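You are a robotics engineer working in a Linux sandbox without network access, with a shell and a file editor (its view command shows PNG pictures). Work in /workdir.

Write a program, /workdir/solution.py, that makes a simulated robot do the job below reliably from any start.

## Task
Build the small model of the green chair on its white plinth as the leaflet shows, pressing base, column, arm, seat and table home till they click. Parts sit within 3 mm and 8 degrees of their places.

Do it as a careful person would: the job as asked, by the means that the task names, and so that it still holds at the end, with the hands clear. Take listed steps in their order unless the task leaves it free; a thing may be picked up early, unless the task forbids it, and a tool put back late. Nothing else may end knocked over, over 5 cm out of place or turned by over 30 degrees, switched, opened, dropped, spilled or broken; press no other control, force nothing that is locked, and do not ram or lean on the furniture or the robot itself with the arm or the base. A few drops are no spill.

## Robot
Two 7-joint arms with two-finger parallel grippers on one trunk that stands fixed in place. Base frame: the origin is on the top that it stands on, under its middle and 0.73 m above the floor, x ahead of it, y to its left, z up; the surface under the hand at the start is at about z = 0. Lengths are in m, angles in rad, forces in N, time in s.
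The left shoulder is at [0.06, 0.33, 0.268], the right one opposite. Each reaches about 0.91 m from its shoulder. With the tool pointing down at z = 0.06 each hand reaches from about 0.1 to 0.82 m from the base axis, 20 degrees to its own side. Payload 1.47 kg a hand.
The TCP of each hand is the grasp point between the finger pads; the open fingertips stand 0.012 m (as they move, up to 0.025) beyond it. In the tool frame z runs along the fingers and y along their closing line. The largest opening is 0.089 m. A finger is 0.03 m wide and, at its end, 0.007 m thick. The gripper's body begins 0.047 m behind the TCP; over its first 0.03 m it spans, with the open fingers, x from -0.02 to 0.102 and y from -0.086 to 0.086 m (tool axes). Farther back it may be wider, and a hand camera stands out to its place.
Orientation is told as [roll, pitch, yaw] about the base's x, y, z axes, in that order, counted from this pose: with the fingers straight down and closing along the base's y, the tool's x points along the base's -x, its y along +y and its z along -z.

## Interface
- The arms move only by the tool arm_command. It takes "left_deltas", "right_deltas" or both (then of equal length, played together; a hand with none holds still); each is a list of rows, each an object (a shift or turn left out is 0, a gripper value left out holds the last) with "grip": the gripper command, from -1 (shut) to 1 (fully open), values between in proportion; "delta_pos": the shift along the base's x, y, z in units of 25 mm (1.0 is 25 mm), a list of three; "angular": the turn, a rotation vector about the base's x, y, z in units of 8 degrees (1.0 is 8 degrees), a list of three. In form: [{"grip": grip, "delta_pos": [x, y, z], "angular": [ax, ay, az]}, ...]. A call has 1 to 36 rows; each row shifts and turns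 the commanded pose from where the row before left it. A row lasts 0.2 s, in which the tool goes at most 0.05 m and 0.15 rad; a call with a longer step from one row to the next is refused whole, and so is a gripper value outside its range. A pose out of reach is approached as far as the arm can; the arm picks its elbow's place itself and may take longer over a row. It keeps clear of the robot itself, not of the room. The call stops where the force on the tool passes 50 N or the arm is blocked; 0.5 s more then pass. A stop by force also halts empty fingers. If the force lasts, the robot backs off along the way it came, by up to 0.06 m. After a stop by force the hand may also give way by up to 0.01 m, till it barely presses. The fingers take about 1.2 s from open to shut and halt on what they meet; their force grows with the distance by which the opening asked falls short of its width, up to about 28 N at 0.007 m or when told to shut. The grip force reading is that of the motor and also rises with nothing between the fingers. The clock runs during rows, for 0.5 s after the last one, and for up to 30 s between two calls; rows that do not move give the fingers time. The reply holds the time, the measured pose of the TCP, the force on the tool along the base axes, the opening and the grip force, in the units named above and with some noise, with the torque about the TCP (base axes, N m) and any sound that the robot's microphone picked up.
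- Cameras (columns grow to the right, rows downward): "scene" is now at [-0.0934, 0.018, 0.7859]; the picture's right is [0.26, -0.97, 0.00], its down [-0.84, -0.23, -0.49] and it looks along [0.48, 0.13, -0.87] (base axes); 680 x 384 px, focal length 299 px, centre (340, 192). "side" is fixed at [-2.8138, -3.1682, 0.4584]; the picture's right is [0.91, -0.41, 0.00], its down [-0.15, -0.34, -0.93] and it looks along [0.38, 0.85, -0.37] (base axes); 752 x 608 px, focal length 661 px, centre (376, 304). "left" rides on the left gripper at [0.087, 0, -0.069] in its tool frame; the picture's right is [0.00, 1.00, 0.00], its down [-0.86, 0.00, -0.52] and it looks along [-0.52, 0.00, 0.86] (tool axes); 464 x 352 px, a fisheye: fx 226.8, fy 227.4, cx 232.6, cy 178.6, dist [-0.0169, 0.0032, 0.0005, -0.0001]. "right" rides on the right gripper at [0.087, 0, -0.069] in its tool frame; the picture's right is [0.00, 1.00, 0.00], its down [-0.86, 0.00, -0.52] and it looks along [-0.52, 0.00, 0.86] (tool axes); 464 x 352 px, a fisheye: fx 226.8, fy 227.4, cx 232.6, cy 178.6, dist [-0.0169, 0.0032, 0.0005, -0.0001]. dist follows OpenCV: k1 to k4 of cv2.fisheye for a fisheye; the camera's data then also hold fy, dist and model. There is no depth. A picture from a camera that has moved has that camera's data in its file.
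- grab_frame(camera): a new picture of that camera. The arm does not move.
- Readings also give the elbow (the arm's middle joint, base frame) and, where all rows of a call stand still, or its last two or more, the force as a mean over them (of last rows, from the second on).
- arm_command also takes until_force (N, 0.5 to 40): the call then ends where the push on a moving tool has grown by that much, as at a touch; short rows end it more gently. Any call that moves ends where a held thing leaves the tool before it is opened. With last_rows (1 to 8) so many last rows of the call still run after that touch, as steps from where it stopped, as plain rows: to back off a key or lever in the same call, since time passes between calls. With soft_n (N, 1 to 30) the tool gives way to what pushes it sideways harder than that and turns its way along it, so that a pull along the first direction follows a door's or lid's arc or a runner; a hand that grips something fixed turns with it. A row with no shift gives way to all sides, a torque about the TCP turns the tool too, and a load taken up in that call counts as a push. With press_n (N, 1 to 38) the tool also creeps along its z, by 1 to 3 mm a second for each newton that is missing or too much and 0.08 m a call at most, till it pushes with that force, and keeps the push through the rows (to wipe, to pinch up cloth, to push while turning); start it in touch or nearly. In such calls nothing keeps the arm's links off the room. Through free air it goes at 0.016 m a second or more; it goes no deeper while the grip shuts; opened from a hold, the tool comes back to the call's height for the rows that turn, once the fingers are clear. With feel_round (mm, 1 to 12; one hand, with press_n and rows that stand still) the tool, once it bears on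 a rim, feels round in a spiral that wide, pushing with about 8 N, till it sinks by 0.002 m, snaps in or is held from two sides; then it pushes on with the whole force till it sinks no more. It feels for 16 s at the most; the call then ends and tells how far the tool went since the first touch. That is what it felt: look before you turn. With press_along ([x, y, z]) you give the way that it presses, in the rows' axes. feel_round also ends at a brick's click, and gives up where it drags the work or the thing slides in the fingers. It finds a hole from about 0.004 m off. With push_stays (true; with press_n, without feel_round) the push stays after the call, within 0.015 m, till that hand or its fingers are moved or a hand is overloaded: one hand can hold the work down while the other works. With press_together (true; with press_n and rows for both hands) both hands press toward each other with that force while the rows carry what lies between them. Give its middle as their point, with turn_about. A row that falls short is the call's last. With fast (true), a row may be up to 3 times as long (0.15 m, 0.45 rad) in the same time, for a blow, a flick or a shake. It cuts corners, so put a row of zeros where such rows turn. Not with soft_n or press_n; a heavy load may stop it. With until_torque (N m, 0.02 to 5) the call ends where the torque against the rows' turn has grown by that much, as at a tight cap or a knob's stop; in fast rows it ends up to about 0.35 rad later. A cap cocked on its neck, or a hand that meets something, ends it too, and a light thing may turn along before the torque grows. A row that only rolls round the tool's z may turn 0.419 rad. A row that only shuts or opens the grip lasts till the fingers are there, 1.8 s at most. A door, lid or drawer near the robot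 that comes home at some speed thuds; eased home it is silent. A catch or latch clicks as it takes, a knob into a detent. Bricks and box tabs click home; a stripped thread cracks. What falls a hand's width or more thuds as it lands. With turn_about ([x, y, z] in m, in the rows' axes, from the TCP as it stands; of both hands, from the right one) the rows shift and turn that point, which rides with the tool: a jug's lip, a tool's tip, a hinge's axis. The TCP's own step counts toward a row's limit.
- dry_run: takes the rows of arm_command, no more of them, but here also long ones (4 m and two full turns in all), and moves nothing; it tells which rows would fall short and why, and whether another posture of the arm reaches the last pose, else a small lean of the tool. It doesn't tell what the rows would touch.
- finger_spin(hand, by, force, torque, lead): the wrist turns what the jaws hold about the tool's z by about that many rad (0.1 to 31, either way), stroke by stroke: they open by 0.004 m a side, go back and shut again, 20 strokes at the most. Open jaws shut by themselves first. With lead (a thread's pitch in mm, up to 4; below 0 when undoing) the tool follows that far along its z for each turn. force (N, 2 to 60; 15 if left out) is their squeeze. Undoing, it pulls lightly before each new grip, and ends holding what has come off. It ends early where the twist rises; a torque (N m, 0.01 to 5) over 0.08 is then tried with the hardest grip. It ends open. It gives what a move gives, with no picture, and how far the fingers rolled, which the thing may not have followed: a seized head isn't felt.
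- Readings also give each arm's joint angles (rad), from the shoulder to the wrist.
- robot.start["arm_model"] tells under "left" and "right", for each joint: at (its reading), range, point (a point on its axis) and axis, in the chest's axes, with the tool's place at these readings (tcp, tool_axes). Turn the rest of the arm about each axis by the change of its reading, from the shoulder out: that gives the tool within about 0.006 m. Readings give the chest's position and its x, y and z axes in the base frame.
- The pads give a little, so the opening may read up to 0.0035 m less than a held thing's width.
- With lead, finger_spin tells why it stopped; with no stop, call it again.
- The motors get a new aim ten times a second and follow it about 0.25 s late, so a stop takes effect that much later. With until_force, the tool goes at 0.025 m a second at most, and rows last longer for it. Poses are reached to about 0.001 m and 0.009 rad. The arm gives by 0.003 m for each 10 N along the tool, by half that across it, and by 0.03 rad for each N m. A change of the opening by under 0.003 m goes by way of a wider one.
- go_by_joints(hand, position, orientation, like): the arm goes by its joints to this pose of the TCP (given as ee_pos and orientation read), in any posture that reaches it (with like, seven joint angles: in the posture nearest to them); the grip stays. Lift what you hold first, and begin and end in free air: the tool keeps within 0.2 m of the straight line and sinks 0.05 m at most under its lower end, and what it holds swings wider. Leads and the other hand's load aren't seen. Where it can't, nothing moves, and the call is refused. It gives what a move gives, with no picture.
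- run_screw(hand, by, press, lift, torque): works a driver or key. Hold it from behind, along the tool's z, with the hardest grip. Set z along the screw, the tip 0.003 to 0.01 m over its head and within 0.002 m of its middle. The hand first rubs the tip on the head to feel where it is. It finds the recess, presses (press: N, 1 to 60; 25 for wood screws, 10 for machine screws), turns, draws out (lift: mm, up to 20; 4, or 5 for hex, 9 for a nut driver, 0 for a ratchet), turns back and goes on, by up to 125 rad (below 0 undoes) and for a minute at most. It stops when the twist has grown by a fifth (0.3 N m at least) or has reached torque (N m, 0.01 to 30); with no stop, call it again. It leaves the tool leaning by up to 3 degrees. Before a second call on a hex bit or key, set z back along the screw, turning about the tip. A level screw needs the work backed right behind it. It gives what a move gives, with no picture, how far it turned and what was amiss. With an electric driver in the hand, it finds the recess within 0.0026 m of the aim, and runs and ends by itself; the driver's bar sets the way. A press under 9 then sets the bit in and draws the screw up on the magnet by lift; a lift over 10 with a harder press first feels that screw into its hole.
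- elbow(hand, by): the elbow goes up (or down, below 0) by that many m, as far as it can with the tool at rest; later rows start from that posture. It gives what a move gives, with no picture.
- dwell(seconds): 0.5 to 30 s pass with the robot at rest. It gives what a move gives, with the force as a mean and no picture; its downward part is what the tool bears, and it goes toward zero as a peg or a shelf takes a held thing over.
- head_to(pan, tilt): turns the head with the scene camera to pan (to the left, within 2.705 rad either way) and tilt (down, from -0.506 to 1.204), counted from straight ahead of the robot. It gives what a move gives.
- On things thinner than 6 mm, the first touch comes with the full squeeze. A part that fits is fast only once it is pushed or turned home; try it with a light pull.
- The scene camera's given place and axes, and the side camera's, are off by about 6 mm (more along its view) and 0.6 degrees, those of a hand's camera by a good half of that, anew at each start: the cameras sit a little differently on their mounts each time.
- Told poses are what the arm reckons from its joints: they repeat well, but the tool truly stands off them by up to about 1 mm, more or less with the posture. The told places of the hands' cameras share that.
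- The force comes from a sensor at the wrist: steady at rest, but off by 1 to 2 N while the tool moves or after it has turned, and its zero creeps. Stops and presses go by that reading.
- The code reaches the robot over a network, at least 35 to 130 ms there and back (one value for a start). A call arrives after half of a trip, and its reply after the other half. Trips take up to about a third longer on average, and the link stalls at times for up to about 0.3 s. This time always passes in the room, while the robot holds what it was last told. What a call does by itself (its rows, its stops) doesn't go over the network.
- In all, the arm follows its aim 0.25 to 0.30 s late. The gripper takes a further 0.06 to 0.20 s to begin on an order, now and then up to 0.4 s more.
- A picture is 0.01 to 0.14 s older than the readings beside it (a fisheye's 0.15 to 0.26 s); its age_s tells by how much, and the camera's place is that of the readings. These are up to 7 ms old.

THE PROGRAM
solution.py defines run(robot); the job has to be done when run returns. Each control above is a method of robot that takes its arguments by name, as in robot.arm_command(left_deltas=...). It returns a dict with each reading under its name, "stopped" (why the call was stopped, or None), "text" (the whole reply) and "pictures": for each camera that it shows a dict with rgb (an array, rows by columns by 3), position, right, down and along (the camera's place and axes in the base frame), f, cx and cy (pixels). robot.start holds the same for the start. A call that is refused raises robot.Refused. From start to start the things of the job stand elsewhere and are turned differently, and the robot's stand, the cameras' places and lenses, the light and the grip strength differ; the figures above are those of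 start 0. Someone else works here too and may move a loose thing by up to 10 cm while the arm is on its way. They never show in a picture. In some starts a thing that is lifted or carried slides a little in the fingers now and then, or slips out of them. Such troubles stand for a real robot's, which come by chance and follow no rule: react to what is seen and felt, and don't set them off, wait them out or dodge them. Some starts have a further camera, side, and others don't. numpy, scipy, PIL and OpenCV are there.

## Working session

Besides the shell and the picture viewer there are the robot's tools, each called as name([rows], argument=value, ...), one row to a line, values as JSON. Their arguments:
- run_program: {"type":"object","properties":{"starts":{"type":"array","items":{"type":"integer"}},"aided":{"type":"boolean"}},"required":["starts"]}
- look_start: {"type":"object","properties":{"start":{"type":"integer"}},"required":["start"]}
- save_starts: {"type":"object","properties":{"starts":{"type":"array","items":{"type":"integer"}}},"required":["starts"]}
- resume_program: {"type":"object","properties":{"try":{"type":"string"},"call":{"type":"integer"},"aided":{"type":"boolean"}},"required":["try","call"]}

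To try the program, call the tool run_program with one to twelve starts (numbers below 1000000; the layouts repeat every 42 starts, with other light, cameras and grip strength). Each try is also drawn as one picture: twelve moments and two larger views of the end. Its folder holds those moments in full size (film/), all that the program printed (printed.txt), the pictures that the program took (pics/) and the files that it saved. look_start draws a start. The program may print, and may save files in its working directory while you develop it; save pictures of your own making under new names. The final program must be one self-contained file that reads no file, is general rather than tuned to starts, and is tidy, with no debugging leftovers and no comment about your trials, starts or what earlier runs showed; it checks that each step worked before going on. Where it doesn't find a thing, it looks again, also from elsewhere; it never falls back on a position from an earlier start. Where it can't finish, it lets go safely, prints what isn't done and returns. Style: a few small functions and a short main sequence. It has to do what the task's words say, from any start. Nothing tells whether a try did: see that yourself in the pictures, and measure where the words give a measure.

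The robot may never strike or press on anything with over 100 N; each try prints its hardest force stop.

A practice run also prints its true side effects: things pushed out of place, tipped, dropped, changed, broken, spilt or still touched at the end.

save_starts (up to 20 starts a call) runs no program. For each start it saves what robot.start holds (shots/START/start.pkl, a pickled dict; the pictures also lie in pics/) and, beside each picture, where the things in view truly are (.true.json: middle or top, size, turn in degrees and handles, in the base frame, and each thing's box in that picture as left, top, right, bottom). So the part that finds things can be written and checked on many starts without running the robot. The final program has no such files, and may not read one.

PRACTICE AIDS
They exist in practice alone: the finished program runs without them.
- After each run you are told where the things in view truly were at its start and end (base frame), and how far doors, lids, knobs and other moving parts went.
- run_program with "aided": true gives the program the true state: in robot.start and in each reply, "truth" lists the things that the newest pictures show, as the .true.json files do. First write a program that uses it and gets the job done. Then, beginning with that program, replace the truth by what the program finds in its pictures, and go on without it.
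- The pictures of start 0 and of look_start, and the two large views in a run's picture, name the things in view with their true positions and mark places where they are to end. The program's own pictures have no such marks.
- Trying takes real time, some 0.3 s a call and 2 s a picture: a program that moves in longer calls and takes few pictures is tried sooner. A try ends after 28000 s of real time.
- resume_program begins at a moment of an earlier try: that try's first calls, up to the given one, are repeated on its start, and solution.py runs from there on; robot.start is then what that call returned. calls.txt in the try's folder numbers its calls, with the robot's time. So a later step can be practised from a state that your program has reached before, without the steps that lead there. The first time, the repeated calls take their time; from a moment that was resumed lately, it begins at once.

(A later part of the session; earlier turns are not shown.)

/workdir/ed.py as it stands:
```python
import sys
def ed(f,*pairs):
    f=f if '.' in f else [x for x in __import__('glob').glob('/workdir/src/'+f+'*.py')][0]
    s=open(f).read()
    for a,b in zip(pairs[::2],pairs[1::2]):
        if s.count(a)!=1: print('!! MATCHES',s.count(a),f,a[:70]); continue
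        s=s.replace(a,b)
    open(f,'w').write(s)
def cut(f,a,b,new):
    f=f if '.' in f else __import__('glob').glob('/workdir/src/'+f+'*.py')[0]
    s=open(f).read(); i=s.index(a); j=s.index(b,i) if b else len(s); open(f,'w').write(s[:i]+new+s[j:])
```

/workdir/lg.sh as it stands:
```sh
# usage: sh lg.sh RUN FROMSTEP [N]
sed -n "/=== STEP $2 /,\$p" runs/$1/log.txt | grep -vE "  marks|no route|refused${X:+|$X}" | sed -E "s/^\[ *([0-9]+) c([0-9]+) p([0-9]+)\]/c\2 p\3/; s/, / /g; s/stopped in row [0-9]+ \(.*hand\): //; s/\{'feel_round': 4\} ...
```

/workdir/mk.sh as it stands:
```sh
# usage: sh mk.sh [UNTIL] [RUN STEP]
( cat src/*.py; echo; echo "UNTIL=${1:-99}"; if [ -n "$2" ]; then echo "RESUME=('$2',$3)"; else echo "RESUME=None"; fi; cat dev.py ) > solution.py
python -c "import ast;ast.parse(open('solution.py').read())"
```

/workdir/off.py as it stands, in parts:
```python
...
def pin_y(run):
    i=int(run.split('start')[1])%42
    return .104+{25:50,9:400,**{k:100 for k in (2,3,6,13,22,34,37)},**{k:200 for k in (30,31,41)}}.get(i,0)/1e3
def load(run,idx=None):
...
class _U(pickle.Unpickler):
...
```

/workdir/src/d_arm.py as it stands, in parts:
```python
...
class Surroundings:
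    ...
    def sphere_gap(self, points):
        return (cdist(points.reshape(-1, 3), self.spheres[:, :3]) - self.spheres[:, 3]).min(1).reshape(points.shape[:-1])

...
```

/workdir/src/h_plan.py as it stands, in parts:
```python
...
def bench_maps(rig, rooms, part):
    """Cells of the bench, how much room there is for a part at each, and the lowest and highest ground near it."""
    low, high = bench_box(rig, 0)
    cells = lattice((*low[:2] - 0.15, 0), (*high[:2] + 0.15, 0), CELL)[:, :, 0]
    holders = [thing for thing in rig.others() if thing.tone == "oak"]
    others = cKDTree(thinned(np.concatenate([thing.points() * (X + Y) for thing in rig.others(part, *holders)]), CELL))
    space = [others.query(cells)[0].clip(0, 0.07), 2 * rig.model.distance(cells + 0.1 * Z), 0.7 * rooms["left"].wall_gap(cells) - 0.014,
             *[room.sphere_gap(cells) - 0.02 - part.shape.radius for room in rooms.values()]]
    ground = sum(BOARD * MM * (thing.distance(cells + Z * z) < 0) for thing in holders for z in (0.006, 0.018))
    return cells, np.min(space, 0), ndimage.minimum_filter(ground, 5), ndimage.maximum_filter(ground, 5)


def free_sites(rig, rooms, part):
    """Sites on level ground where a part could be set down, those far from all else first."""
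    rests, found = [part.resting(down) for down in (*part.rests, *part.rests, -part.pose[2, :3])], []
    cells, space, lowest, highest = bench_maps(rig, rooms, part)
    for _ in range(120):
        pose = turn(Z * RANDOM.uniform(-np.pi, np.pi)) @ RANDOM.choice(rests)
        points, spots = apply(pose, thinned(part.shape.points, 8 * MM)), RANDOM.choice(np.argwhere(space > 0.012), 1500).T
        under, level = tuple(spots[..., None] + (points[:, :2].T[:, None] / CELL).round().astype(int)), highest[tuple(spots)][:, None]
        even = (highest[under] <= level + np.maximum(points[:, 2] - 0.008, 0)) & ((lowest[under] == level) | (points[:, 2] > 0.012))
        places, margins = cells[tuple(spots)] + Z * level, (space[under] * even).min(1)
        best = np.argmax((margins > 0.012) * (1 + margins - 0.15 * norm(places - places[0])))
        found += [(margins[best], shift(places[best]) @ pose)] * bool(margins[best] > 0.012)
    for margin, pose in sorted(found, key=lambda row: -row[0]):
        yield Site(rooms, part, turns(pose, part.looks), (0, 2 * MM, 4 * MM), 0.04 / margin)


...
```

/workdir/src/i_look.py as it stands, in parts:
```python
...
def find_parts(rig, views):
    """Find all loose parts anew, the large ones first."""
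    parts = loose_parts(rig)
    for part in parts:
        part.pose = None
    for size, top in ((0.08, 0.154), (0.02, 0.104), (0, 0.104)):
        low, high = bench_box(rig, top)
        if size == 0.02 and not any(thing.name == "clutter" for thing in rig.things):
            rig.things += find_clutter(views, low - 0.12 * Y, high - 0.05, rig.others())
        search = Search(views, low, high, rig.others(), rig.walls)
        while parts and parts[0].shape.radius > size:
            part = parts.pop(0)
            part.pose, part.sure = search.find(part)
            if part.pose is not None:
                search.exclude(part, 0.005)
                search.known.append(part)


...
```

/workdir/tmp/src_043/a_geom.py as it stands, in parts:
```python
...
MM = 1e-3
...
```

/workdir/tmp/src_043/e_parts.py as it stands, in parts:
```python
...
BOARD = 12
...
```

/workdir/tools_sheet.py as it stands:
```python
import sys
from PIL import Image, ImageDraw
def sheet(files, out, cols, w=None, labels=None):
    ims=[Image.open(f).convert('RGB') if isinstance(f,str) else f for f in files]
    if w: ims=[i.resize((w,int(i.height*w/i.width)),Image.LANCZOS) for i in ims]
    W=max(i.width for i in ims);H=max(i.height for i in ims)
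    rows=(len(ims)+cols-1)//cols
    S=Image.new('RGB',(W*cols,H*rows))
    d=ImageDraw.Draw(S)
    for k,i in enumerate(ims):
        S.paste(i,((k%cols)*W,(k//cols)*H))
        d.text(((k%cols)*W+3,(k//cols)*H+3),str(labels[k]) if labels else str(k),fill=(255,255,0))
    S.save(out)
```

View /workdir/tmp/a.png

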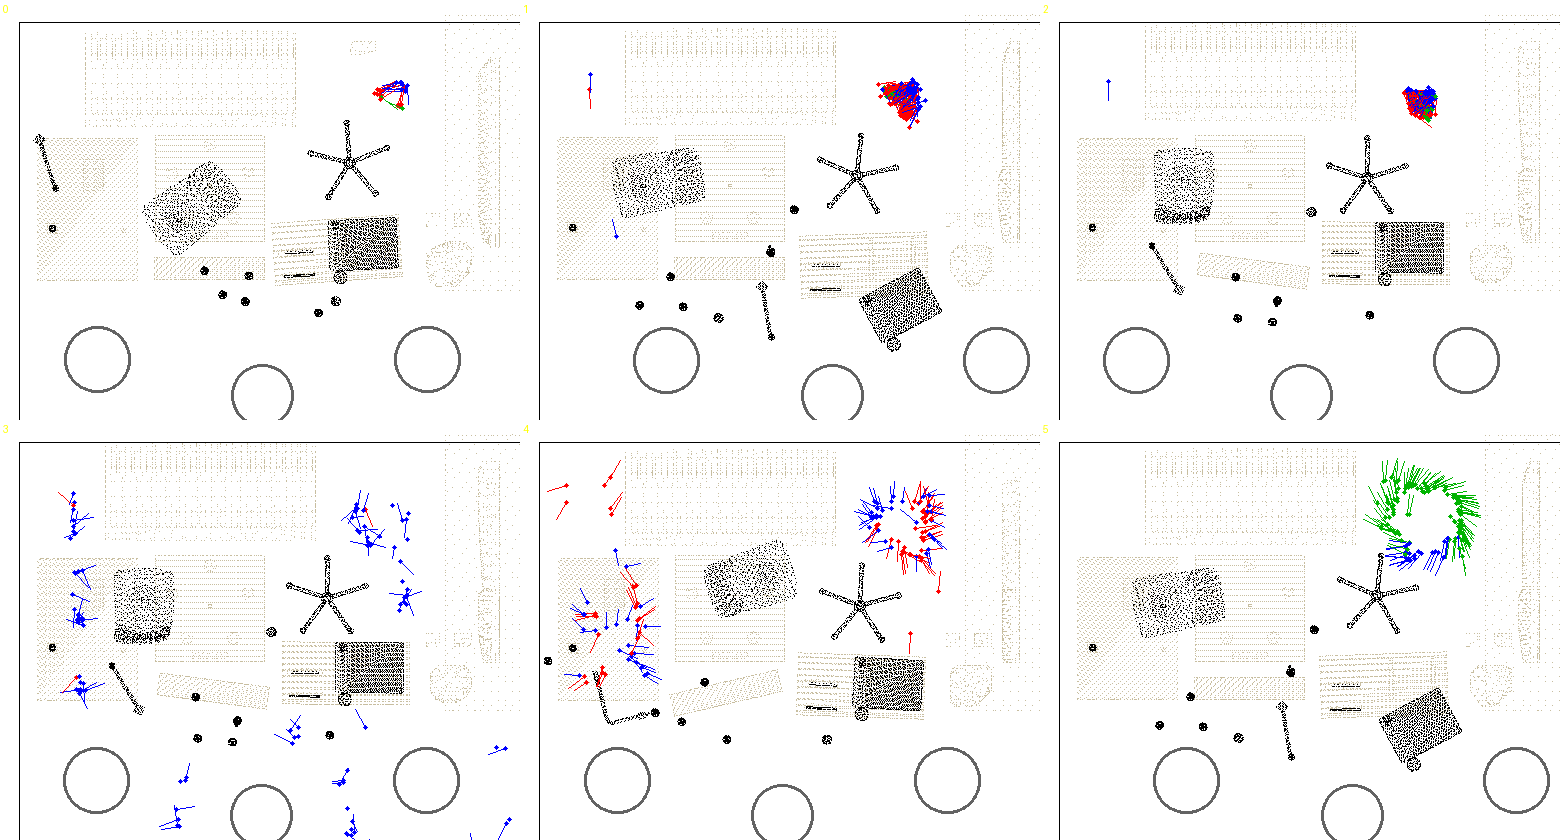

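```bash
cd /workdir && python - <<'E'
from ed import *
ed('h','''             *[room.sphere_gap(cells) - 0.02 - part.shape.radius for room in rooms.values()]]''','''             *(cells - low - 0.04).T[:2].swapaxes(1, 2), *[room.sphere_gap(cells) - 0.04 - part.shape.radius for room in rooms.values()]]''',
'''(space[under] * even).min(1)''','''(space[under] * even * (level <= BOARD * MM)).min(1)''')
ed('h','''             *(cells - low - 0.04).T[:2].swapaxes(1, 2), *[''','''             (cells - low - (0.08, 0.03, -1)).min(-1), *[''')
E
(OMP_NUM_THREADS=1 timeout 570 python tplan.py 025_start48 -v > tmp/p0.txt 2>&1 &  OMP_NUM_THREADS=1 timeout 570 python tplan.py 025_start21 025_start23 025_start15 043_start26 > tmp/p1.txt 2>&1; wait); tail -n 22 tmp/p0.txt | sed 's/, / /g' | cut -c1-220; cat tmp/p1.txt | grep -v '^ ' | cut -c1-900 | head -30
```

```text
dragged right <[90.2 -146.2 38.7] [119.3 -119.3 15.7]> <[120.2 -146.2 38.7] [119.3 -119.3 15.7]>
move table False 6.056 right take 1.562 29° leave 0.9376 32° 0 <[-102.3 -5.2 32.8] [-170.8 14.9 45.8]> <[417.3 -18.0 0.6] [4.2 1.0 0.9]>
pregrasp 1 
width 0.0263 0.0263
lowered [-0.007 0.007 -1.5] [0.0 0.0 0.0]
move table True 1.509 left take 0.6394 46° leave 0.7583 45° 0 <[-99.9 -4.9 29.9] [-0.0 -135.0 -0.0]> <[329.7 264.6 191.8] [0.0 0.0 0.0]>
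pregrasp 1 
width 0.0263 0.0263
lowered [0.02 -0.002 -1.494] [0.0 0.0 0.0]
move tablet True -0.1101 right take 0.08867 15° leave -0.1987 15° -0.002 <[0.0 4.3 43.9] [119.3 119.3 -15.7]> <[247.7 197.6 201.8] [0.0 0.0 0.0]>
pregrasp 1 
width 0.004 0.004
lowered [-0.015 0.005 -1.5] [0.0 0.0 0.0]
move bottle False 6.349 left take 1.192 23° leave 1.823 23° 0 <[6.3 0.0 39.4] [-0.0 -160.0 -0.0]> <[382.7 435.4 12.4] [-3.9 1.6 156.5]>
pregrasp 1 
width 0.0184 0.0184
lowered [-0.026 -0.029 -1.507] [0.0 0.0 0.0]
move bottle True 0.9745 left take 0.1085 17° leave 0.5761 20° 0 <[-0.3 0.0 41.8] [177.3 -0.0 -31.3]> <[225.8 259.7 193.3] [0.0 0.0 0.0]>
pregrasp 1 
width 0.0184 0.0184
lowered [0.002 0.007 -1.5] [0.0 0.0 0.0]
025_start48 132s 260 swings: seat* 7.7r 50°/44° t15 11s | (cast own) | [no route right] | (cast own) | (cast own) | [no route left] | [no route left] | swing arm 4.0l 1°/0° t0 1s | DRAG right <[90.2 -146.2 38.7] [119.3 -
025_start21 105s 257 swings: seat* 4.3l 47°/34° t15 7s | castor~ 5.6r 40°/26° t24 40s | (cast own) | [no route left] | [no route left]
025_start23 96s 257 swings: seat* 4.8l 34°/34° t15 5s | [no route right] | column* 3.0l 10°/10° t0 33s | (cast own) | (cast own) | (cast own) | swing arm~ 7.1l 31°/59° t0 4s
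025_start15 182s 299 swings: seat* NONE 5s | [FAILED no hand can grasp the seat] | seat* NONE 4s | [FAILED no hand can grasp the seat] | seat* NONE 4s | [FAILED no hand can grasp the seat] | [no route left] | (cast own) | castor 3.3r 0°/0° t0 19s | [FAILED the castor does not stay in its place] | (0 views) | castor* 4.5r 10°/10° t0 19s | castor 3.1r 0°/0° t0 19s | [no route left] | swing arm~ 3.2l 2°/1° t0 3s
043_start26 61s 254 swings: seat* 5.1r 27°/36° t15 5s | castor 3.0r 5°/50° t0 5s | (cast own) | (cast own) | [no route left] | [no route left] | swing arm 2.6r 2°/0° t0 0s | bottle* 2.2l 24°/20° t0 6s | [no route right]
```

```bash
cd /workdir && python - <<'E'
from ed import *
ed('h','(cells - low - (0.08, 0.03, -1))','(cells - low - (0.08, -0.01, -1))','space > 0.012), 1500','space > 0.008), 1500','(margins > 0.012) * (1','(margins > 0.008) * (1','margins[best] > 0.012','margins[best] > 0.008')
ed('i','low - 0.12 * Y, high - 0.05,','low - 0.12 * Y, high - 0.1,')
E
OMP_NUM_THREADS=1 python sites.py 025_start15:seat; python - <<'E'
from off import *
import off
for run in sorted(os.listdir('runs')):
    if run[:3] in('042','043') and os.path.exists(f'runs/{run}/state0.pkl'):
        *T,d=off._U(open(f'runs/{run}/state0.pkl','rb')).load(); C=[s.corners for n,p,s,e in T if n=='clutter']
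    elif os.path.exists(f'tmp/{run}.found'): C=[c*MM for n,p,c in pickle.load(open(f'tmp/{run}.found','rb'))[:-1] if n=='clutter']
    else: continue
    o=[(np.r_[c.min(0)[:2],c.max(0)]*1e3-np.array([0,1,0,1,0])*(pin_y(run)*1e3-104)).round().astype(int).tolist() for c in C]
    o=[c for c in o if c[3]>-300]
    if o: print(run,o)
E
sh mk.sh
```

```text
025_start15:seat {'left': 70, 'right': 56} {(0, 0, 255): 15, (255, 0, 0): 20, (0, 180, 0): 9}
025_start15 [[671, -227, 697, -177, 109]]
```

run_program(starts=[11,16,17,18,19,20,22], aided=true)

```text
start 11: the program ran to its end; ended at 1380 s after 780 calls; force stops 0; side effects: none; picture: runs/046_start11/film.png
truly, at the start (base frame, m): model castor middle [0.275, 0.189, 0.011], turned -90.0 degrees; model castor middle [0.161, 0.235, 0.011], turned -18.0 degrees; model castor middle [0.165, -0.003, 0.011], turned -75.0 degrees; model castor middle [0.379, 0.225, 0.011], turned -178.0 degrees; model castor middle [0.429, -0.051, 0.011], turned -51.0 degrees; model tablet middle [0.276, -0.086, 0.03], turned -90.0 degrees; model bottle middle [0.158, -0.164, 0.023], turned -1.0 degrees; model sign middle [0.228, -0.086, 0.027], turned -90.0 degrees; model star base middle [0.435, -0.188, 0.022], turned -178.0 degrees; model column middle [0.328, 0.428, 0.051], turned -87.0 degrees; model swing arm middle [0.134, 0.086, 0.043], turned -3.0 degrees; model seat middle [0.437, 0.352, 0.077], turned -87.0 degrees; model table middle [0.272, -0.216, 0.027], turned -90.0 degrees; leaflet middle [0.635, 0.104, 0.133], turned -90.0 degrees; model parts board middle [0.369, 0.359, 0.014], turned -87.0 degrees; model table rest middle [0.274, -0.169, 0.014], turned -90.0 degrees
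truly, at the end (base frame, m): model tablet middle [0.248, 0.099, 0.219], turned -90.0 degrees; model bottle middle [0.227, 0.161, 0.217], turned -58.0 degrees; model sign middle [0.31, 0.104, 0.031], turned -90.0 degrees; model star base middle [0.403, 0.108, 0.054], turned 54.0 degrees; model swing arm middle [0.37, 0.134, 0.155], turned -91.0 degrees; model seat middle [0.414, 0.104, 0.18], turned -90.0 degrees; model table middle [0.277, 0.112, 0.2], turned -90.0 degrees; lamp post middle [0.434, -0.401, 0.097], turned -90.0 degrees
truly, parts that move: display table bottle holder slides from 0 (shut) to 86 (open) mm: 0 at the start, 0 to 0 on the way, 0 at the end

start 16: the program ran to its end; ended at 2875 s after 1646 calls; force stops 0; side effects: none; picture: runs/046_start16/film.png
truly, at the start (base frame, m): model castor middle [0.229, 0.028, 0.023], turned -127.0 degrees; model castor middle [0.132, -0.102, 0.011], turned -131.0 degrees; model castor middle [0.287, 0.221, 0.011], turned -161.0 degrees; model castor middle [0.279, 0.012, 0.011], turned -49.0 degrees; model castor middle [0.168, 0.165, 0.011], turned 126.0 degrees; model tablet middle [0.276, -0.086, 0.03], turned -90.0 degrees; model bottle middle [0.275, -0.026, 0.023], turned 105.0 degrees; model sign middle [0.228, -0.086, 0.027], turned -90.0 degrees; model star base middle [0.434, -0.137, 0.022], turned -88.0 degrees; model column middle [0.299, 0.424, 0.051], turned -90.0 degrees; model swing arm middle [0.193, 0.363, 0.055], turned -164.0 degrees; model seat middle [0.379, 0.266, 0.07], turned 86.0 degrees; model table middle [0.272, -0.216, 0.027], turned -90.0 degrees; model table rest middle [0.274, -0.169, 0.014], turned -90.0 degrees; model parts board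 middle [0.337, 0.354, 0.014], turned -90.0 degrees; board marker middle [0.342, -0.339, 0.071], turned -90.0 degrees
truly, at the end (base frame, m): model castor middle [0.434, 0.18, 0.027], turned -124.0 degrees; model castor middle [0.344, 0.151, 0.027], turned -6.0 degrees; model castor middle [0.344, 0.057, 0.027], turned -1.0 degrees; model castor middle [0.489, 0.105, 0.027], turned -162.0 degrees; model tablet middle [0.276, -0.086, 0.03], turned -90.0 degrees; model bottle middle [0.417, -0.153, 0.023], turned -8.0 degrees; model sign middle [0.31, 0.105, 0.031], turned -90.0 degrees; model star base middle [0.411, 0.111, 0.054], turned -18.0 degrees; model swing arm middle [0.37, 0.133, 0.155], turned -91.0 degrees; model seat middle [0.414, 0.104, 0.18], turned -91.0 degrees; model table middle [0.277, 0.112, 0.2], turned -90.0 degrees; lamp post middle [0.434, -0.401, 0.097], turned -90.0 degrees
truly, parts that move: display table bottle holder slides from 0 (shut) to 86 (open) mm: 0 at the start, 0 to 0 on the way, 0 at the end
Stopped, as the tablet is nowhere to be seen. Not built in: tablet, bottle

start 17: the program ran to its end; ended at 1740 s after 960 calls; force stops 0; side effects: none; picture: runs/046_start17/film.png
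truly, at the start (base frame, m): model castor middle [0.164, -0.103, 0.011], turned 113.0 degrees; model castor middle [0.476, -0.017, 0.011], turned -118.0 degrees; model castor middle [0.178, -0.2, 0.011], turned -87.0 degrees; model castor middle [0.151, 0.017, 0.011], turned -39.0 degrees; model castor middle [0.157, 0.082, 0.011], turned 162.0 degrees; model tablet middle [0.276, -0.086, 0.03], turned -90.0 degrees; model bottle middle [0.157, -0.15, 0.023], turned 91.0 degrees; model sign middle [0.228, -0.086, 0.027], turned -90.0 degrees; model star base middle [0.442, -0.131, 0.022], turned -90.0 degrees; model column middle [0.305, 0.414, 0.051], turned -93.0 degrees; model swing arm middle [0.187, 0.416, 0.054], turned 88.0 degrees; model seat middle [0.273, 0.26, 0.071], turned 78.0 degrees; model table middle [0.272, -0.215, 0.027], turned -90.0 degrees; board marker middle [0.342, -0.339, 0.071], turned -90.0 degrees; lamp post middle [0.434, -0.401, 0.097], turned -90.0 degrees; board marker middle [0.342, -0.399, 0.071], turned -90.0 degrees
truly, at the end (base frame, m): model tablet middle [0.248, 0.1, 0.219], turned -90.0 degrees; model bottle middle [0.226, 0.16, 0.217], turned 49.0 degrees; model sign middle [0.31, 0.104, 0.031], turned -90.0 degrees; model star base middle [0.411, 0.111, 0.054], turned -18.0 degrees; model swing arm middle [0.37, 0.134, 0.155], turned -91.0 degrees; model seat middle [0.414, 0.104, 0.18], turned -90.0 degrees; model table middle [0.277, 0.112, 0.2], turned -90.0 degrees; lamp post middle [0.434, -0.401, 0.097], turned -90.0 degrees
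truly, parts that move: display table bottle holder slides from 0 (shut) to 86 (open) mm: 0 at the start, 0 to 0 on the way, 0 at the end

start 18: the program ran to its end; ended at 1623 s after 903 calls; force stops 0; side effects: none; picture: runs/046_start18/film.png
truly, at the start (base frame, m): model castor middle [0.191, 0.372, 0.011], turned 98.0 degrees; model castor middle [0.175, -0.002, 0.011], turned -43.0 degrees; model castor middle [0.135, 0.074, 0.011], turned -64.0 degrees; model castor middle [0.173, 0.338, 0.011], turned -22.0 degrees; model castor middle [0.15, -0.04, 0.011], turned -146.0 degrees; model tablet middle [0.281, -0.074, 0.03], turned -94.0 degrees; model bottle middle [0.182, 0.191, 0.023], turned -86.0 degrees; model sign middle [0.233, -0.071, 0.027], turned -94.0 degrees; model star base middle [0.442, -0.131, 0.022], turned -90.0 degrees; model column middle [0.322, 0.419, 0.052], turned -90.0 degrees; model swing arm middle [0.401, 0.274, 0.055], turned -117.0 degrees; model seat middle [0.448, 0.408, 0.07], turned 89.0 degrees; model table middle [0.268, -0.203, 0.027], turned -94.0 degrees; model parts board middle [0.362, 0.349, 0.014], turned -90.0 degrees; leaflet middle [0.635, 0.104, 0.133], turned -90.0 degrees; castor strip middle [0.239, 0.104, 0.007], turned -90.0 degrees
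truly, at the end (base frame, m): model tablet middle [0.248, 0.097, 0.219], turned -90.0 degrees; model bottle middle [0.226, 0.161, 0.217], turned 178.0 degrees; model sign middle [0.31, 0.104, 0.031], turned -90.0 degrees; model star base middle [0.411, 0.097, 0.054], turned -162.0 degrees; model swing arm middle [0.37, 0.133, 0.155], turned -90.0 degrees; model seat middle [0.414, 0.104, 0.18], turned -90.0 degrees; model table middle [0.277, 0.112, 0.2], turned -90.0 degrees; lamp post middle [0.434, -0.401, 0.097], turned -90.0 degrees
truly, parts that move: display table bottle holder slides from 0 (shut) to 86 (open) mm: 0 at the start, 0 to 0 on the way, 0 at the end

start 19: the program ran to its end; ended at 1674 s after 924 calls; force stops 0; side effects: none; picture: runs/046_start19/film.png
truly, at the start (base frame, m): model castor middle [0.174, 0.252, 0.011], turned -69.0 degrees; model castor middle [0.154, 0.003, 0.011], turned -6.0 degrees; model castor middle [0.204, 0.114, 0.011], turned -11.0 degrees; model castor middle [0.174, 0.127, 0.011], turned 2.0 degrees; model castor middle [0.178, -0.078, 0.011], turned 128.0 degrees; model tablet middle [0.276, -0.086, 0.03], turned -90.0 degrees; model bottle middle [0.138, 0.177, 0.023], turned -125.0 degrees; model sign middle [0.228, -0.086, 0.027], turned -90.0 degrees; model star base middle [0.443, -0.158, 0.022], turned -88.0 degrees; model column middle [0.316, 0.426, 0.051], turned -89.0 degrees; model swing arm middle [0.204, 0.245, 0.017], turned -131.0 degrees; model seat middle [0.4, 0.242, 0.069], turned 174.0 degrees; model table middle [0.272, -0.216, 0.027], turned -90.0 degrees; leaflet middle [0.635, 0.104, 0.133], turned -90.0 degrees; model parts board middle [0.354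, 0.356, 0.014], turned -89.0 degrees; castor strip middle [0.239, 0.104, 0.007], turned -90.0 degrees
truly, at the end (base frame, m): model castor middle [0.345, 0.057, 0.027], turned -126.0 degrees; model castor middle [0.489, 0.104, 0.027], turned 172.0 degrees; model tablet middle [0.276, -0.086, 0.03], turned -90.0 degrees; model bottle middle [0.138, 0.177, 0.023], turned -125.0 degrees; model sign middle [0.31, 0.103, 0.031], turned -90.0 degrees; model star base middle [0.403, 0.1, 0.054], turned 126.0 degrees; model column middle [0.409, 0.104, 0.089], turned -9.0 degrees; model swing arm middle [0.209, 0.246, 0.017], turned -135.0 degrees; model seat middle [0.59, -0.258, 0.058], turned 81.0 degrees; model table middle [0.261, -0.208, 0.027], turned -100.0 degrees; lamp post middle [0.434, -0.401, 0.097], turned -90.0 degrees
truly, parts that move: display table bottle holder slides from 0 (shut) to 86 (open) mm: 0 at the start, 0 to 0 on the way, 0 at the end
Stopped, as the fingers did not close on the swing arm as they should. Not built in: swing arm, seat, table, tablet, bottle

start 20: the program ran to its end; ended at 1381 s after 788 calls; force stops 0; side effects: none; picture: runs/046_start20/film.png
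truly, at the start (base frame, m): model castor middle [0.272, 0.224, 0.011], turned 119.0 degrees; model castor middle [0.2, 0.15, 0.011], turned 139.0 degrees; model castor middle [0.371, -0.025, 0.011], turned 64.0 degrees; model castor middle [0.195, 0.353, 0.011], turned -46.0 degrees; model castor middle [0.151, 0.137, 0.011], turned -137.0 degrees; model tablet middle [0.276, -0.086, 0.03], turned -90.0 degrees; model bottle middle [0.425, -0.024, 0.023], turned -147.0 degrees; model sign middle [0.228, -0.086, 0.027], turned -90.0 degrees; model star base middle [0.442, -0.131, 0.022], turned -90.0 degrees; model column middle [0.332, 0.445, 0.051], turned -90.0 degrees; model swing arm middle [0.141, 0.008, 0.043], turned -6.0 degrees; model seat middle [0.447, 0.3, 0.072], turned -119.0 degrees; model table middle [0.272, -0.216, 0.027], turned -90.0 degrees; leaflet middle [0.635, 0.104, 0.133], turned -90.0 degrees; model parts board middle [0.369, 0.375, 0.014], turned -90.0 degrees; castor strip middle [0.248, 0.112, 0.007], turned -86.0 degrees
truly, at the end (base frame, m): model castor middle [0.433, 0.18, 0.027], turned 14.0 degrees; model tablet middle [0.248, 0.099, 0.219], turned -90.0 degrees; model bottle middle [0.226, 0.161, 0.217], turned 115.0 degrees; model sign middle [0.31, 0.104, 0.031], turned -90.0 degrees; model star base middle [0.417, 0.104, 0.054], turned -90.0 degrees; model swing arm middle [0.37, 0.133, 0.155], turned -90.0 degrees; model seat middle [0.414, 0.104, 0.18], turned -90.0 degrees; model table middle [0.276, 0.112, 0.2], turned -90.0 degrees; lamp post middle [0.434, -0.401, 0.097], turned -90.0 degrees
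truly, parts that move: display table bottle holder slides from 0 (shut) to 86 (open) mm: 0 at the start, 0 to 0 on the way, 0 at the end

start 22: the program ran to its end; ended at 1520 s after 842 calls; force stops 0; side effects: none; picture: runs/046_start22/film.png
truly, at the start (base frame, m): model castor middle [0.165, 0.244, 0.011], turned 14.0 degrees; model castor middle [0.148, 0.146, 0.011], turned -16.0 degrees; model castor middle [0.284, 0.169, 0.011], turned 47.0 degrees; model castor middle [0.13, 0.019, 0.011], turned 149.0 degrees; model castor middle [0.168, -0.097, 0.011], turned 76.0 degrees; model tablet middle [0.276, 0.014, 0.03], turned -90.0 degrees; model bottle middle [0.179, 0.068, 0.023], turned 80.0 degrees; model sign middle [0.228, 0.014, 0.027], turned -90.0 degrees; model star base middle [0.439, -0.07, 0.022], turned -90.0 degrees; model column middle [0.288, 0.517, 0.051], turned -88.0 degrees; model swing arm middle [0.194, 0.444, 0.015], turned 11.0 degrees; model seat middle [0.414, 0.386, 0.07], turned -135.0 degrees; model table middle [0.272, -0.115, 0.027], turned -90.0 degrees; model parts board middle [0.328, 0.448, 0.014], turned -88.0 degrees; leaflet middle [0.635, 0.204, 0.133], turned -90.0 degrees; model table rest middle [0.274, -0.068, 0.014], turned -90.0 degrees
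truly, at the end (base frame, m): model castor middle [0.344, 0.252, 0.027], turned 55.0 degrees; model castor middle [0.434, 0.28, 0.027], turned -148.0 degrees; model castor middle [0.489, 0.204, 0.027], turned 105.0 degrees; model tablet middle [0.248, 0.199, 0.219], turned -90.0 degrees; model bottle middle [0.226, 0.261, 0.217], turned 95.0 degrees; model sign middle [0.31, 0.205, 0.031], turned -90.0 degrees; model star base middle [0.417, 0.204, 0.054], turned -90.0 degrees; model swing arm middle [0.37, 0.233, 0.155], turned -90.0 degrees; model seat middle [0.414, 0.204, 0.18], turned -90.0 degrees; model table middle [0.277, 0.212, 0.2], turned -90.0 degrees; lamp post middle [0.434, -0.301, 0.097], turned -90.0 degrees
```

```bash
cd /workdir; for s in 11 17 18 20 22; do echo "## $s $(tail -1 runs/046_start$s/log.txt)"; grep -hE "FAILED|dragged|STOPPED|pop|POSTURE" runs/046_start$s/log.txt | cut -c1-130; done; echo; grep -E "tablet|table rest" runs/046_start16/log.txt | head -12 | sed 's/, / /g' | cut -c1-170;  X="pregrasp" W=170 sh lg.sh 046_start19 8 30
```

```text
## 11 [ 969 c780 p160] END cpu 134.4
## 17 [1252 c960 p193] END cpu 212.4
[ 505 c283 p63] POSTURE OFF right [0.979, 0.077, 0.131, 1.34, -0.094, 2.143, -1.307] [0.138, 0.003, 1.003, 2.639, 0.495, 0.483, -2
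[ 610 c386 p80] FAILED the castor has moved
[ 885 c639 p131] FAILED the swing arm slipped out of the fingers
## 18 [1201 c903 p171] END cpu 194.9
## 20 [1024 c788 p151] END cpu 158.1
## 22 [1131 c842 p163] END cpu 187.5

[  90 c68 p24] table rest 0.77 <[239.0 128.6 -0.0] [-0.0 -0.0 -2.1]>
[ 182 c68 p24] tablet 0.522 0.6104 <[276.6 -86.0 11.9] [-1.4 1.6 179.9]> 0.522 0.6078 <[276.6 -85.9 11.9] [-1.4 1.4 179.9]>
[ 476 c231 p66] tablet 0.5389 0.5535 <[276.2 -86.2 12.2] [0.2 -1.2 -179.8]> 0.5373 0.5535 <[276.2 -86.2 12.2] [0.2 -1.1 -179.8]>
[ 983 c633 p155] tablet 0.726 0.4835 <[332.6 188.1 15.6] [0.2 -93.5 -0.4]> 0.726 0.4807 <[332.6 188.1 15.7] [0.2 -93.8 -0.3]>
[1019 c643 p158] tablet 0.675 0.678 <[295.6 187.6 11.6] [0.7 95.5 0.2]> 0.825 0.006703 <[247.8 214.1 12.0] [-0.0 -0.0 -2.1]>
[1020 c643 p158] FAILED no hand can grasp the tablet
[1033 c655 p161] tablet 0.6827 0.3404 <[295.0 121.7 13.7] [28.4 -0.4 -177.7]> 0.6827 0.3024 <[301.8 188.9 9.1] [-14.0 89.4 -13.8]>
[1056 c670 p166] tablet 0.6666 0.4534 <[227.3 150.9 287.3] [94.9 -80.2 -68.0]> 0.6776 0.3092 <[322.6 179.4 11.1] [-66.6 -68.0 -73.6]>
[1074 c683 p169] tablet 0.9318 0.004438 <[251.1 211.5 12.0] [-0.0 -0.0 -2.1]> 0.9286 0.004438 <[251.1 211.5 12.0] [-0.0 -0.0 -2.1]>
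[1137 c747 p189] tablet 0.7257 0.8533 <[331.9 189.3 7.9] [-0.4 -85.1 0.8]> 0.7104 0.8312 <[331.9 189.2 8.2] [-0.5 -85.4 1.1]>
[1160 c747 p189] FAILED the tablet is nowhere to be seen
[1183 c757 p192] tablet 0.6539 0.3774 <[306.4 189.3 8.9] [-10.4 90.0 -10.3]> 0.5605 0.4354 <[297.4 138.0 20.3] [15.6 -0.8 -1.6]>
c723 p144 === STEP 8 swing arm cpu 192.7
c741 p147 swing arm 0.65 0.92 <[208.8 179.7 14.3] [12.6 -95.0 -71.2]>
c741 p147 move swing arm False 7.15 right take 0.90 2° leave 0.62 6° 0 <[-10.2 36.4 4.2] [-35.4 -106.1 106.1]> <[434.9 -203.1 11.3] [27.7 -86.6 -48.2]>
c751 p148 width 0 0.00
c753 p148 FAILED the fingers did not close on the swing arm as they should
c766 p151 swing arm 0.63 0.92 <[208.7 180.0 13.8] [11.8 -95.3 -72.2]>
c766 p151 move swing arm False 6.96 right take 0.91 2° leave 0.94 6° 0 <[-10.2 36.4 4.2] [86.6 -28.9 -28.9]> <[351.7 -92.2 11.3] [-67.3 -96.7 -122.4]>
c775 p152 met at <[0.1 -0.0 -3.0] [-0.0 0.0 0.0]>
c776 p152 FAILED something is in the way to the swing arm
c790 p155 swing arm 0.63 0.90 <[209.0 179.9 14.4] [11.6 -95.1 -72.1]>
c790 p155 move swing arm False 7.1 right take 0.86 2° leave 0.65 6° 0 <[-10.2 36.4 4.2] [86.6 -28.9 -28.9]> <[404.4 -218.3 11.3] [13.1 -92.6 -63.1]>
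c800 p156 width 0 0.00
c802 p156 FAILED the fingers did not close on the swing arm as they should
c872 p176 seat 0.46 0.81 <[614.6 -261.9 -0.1] [-24.8 2.7 168.8]>
c872 p176 table 0.70 0.83 <[324.1 -164.3 18.4] [-0.4 -0.5 -10.3]>
c872 p176 tablet 0.88 0.91 <[276.4 -86.0 12.0] [-0.0 -0.0 -0.0]>
c872 p176 bottle 0.38 0.79 <[138.3 176.4 -3.1] [-1.0 -0.6 -149.3]>
c872 p176 swing arm 0.54 0.86 <[209.5 181.2 14.2] [8.8 -94.7 -73.7]>
c872 p176 FAILED the swing arm is nowhere to be seen
c883 p179 swing arm 0.63 0.83 <[208.2 180.6 13.8] [9.8 -96.2 -74.1]>
c883 p179 move swing arm False 7.33 right take 0.95 10° leave 0.64 15° 0 <[-6.5 34.9 4.2] [-26.8 -112.3 112.3]> <[431.3 -195.0 11.3] [27.9 -86.4 -48.0]>
c892 p180 met at <[0.0 -1.7 -3.9] [-0.0 0.0 0.1]>
c893 p180 FAILED something is in the way to the swing arm
c909 p183 swing arm 0.61 0.84 <[208.8 180.8 14.2] [9.9 -96.0 -73.9]>
c909 p183 move swing arm False 6.88 right take 0.87 2° leave 0.73 6° 0 <[-10.2 36.4 4.2] [-35.4 -106.1 106.1]> <[462.8 -171.1 11.3] [42.5 -78.0 -31.2]>
c919 p184 width 0 0.00
c921 p184 FAILED the fingers did not close on the swing arm as they should
c924 p184 END cpu 275.2
```

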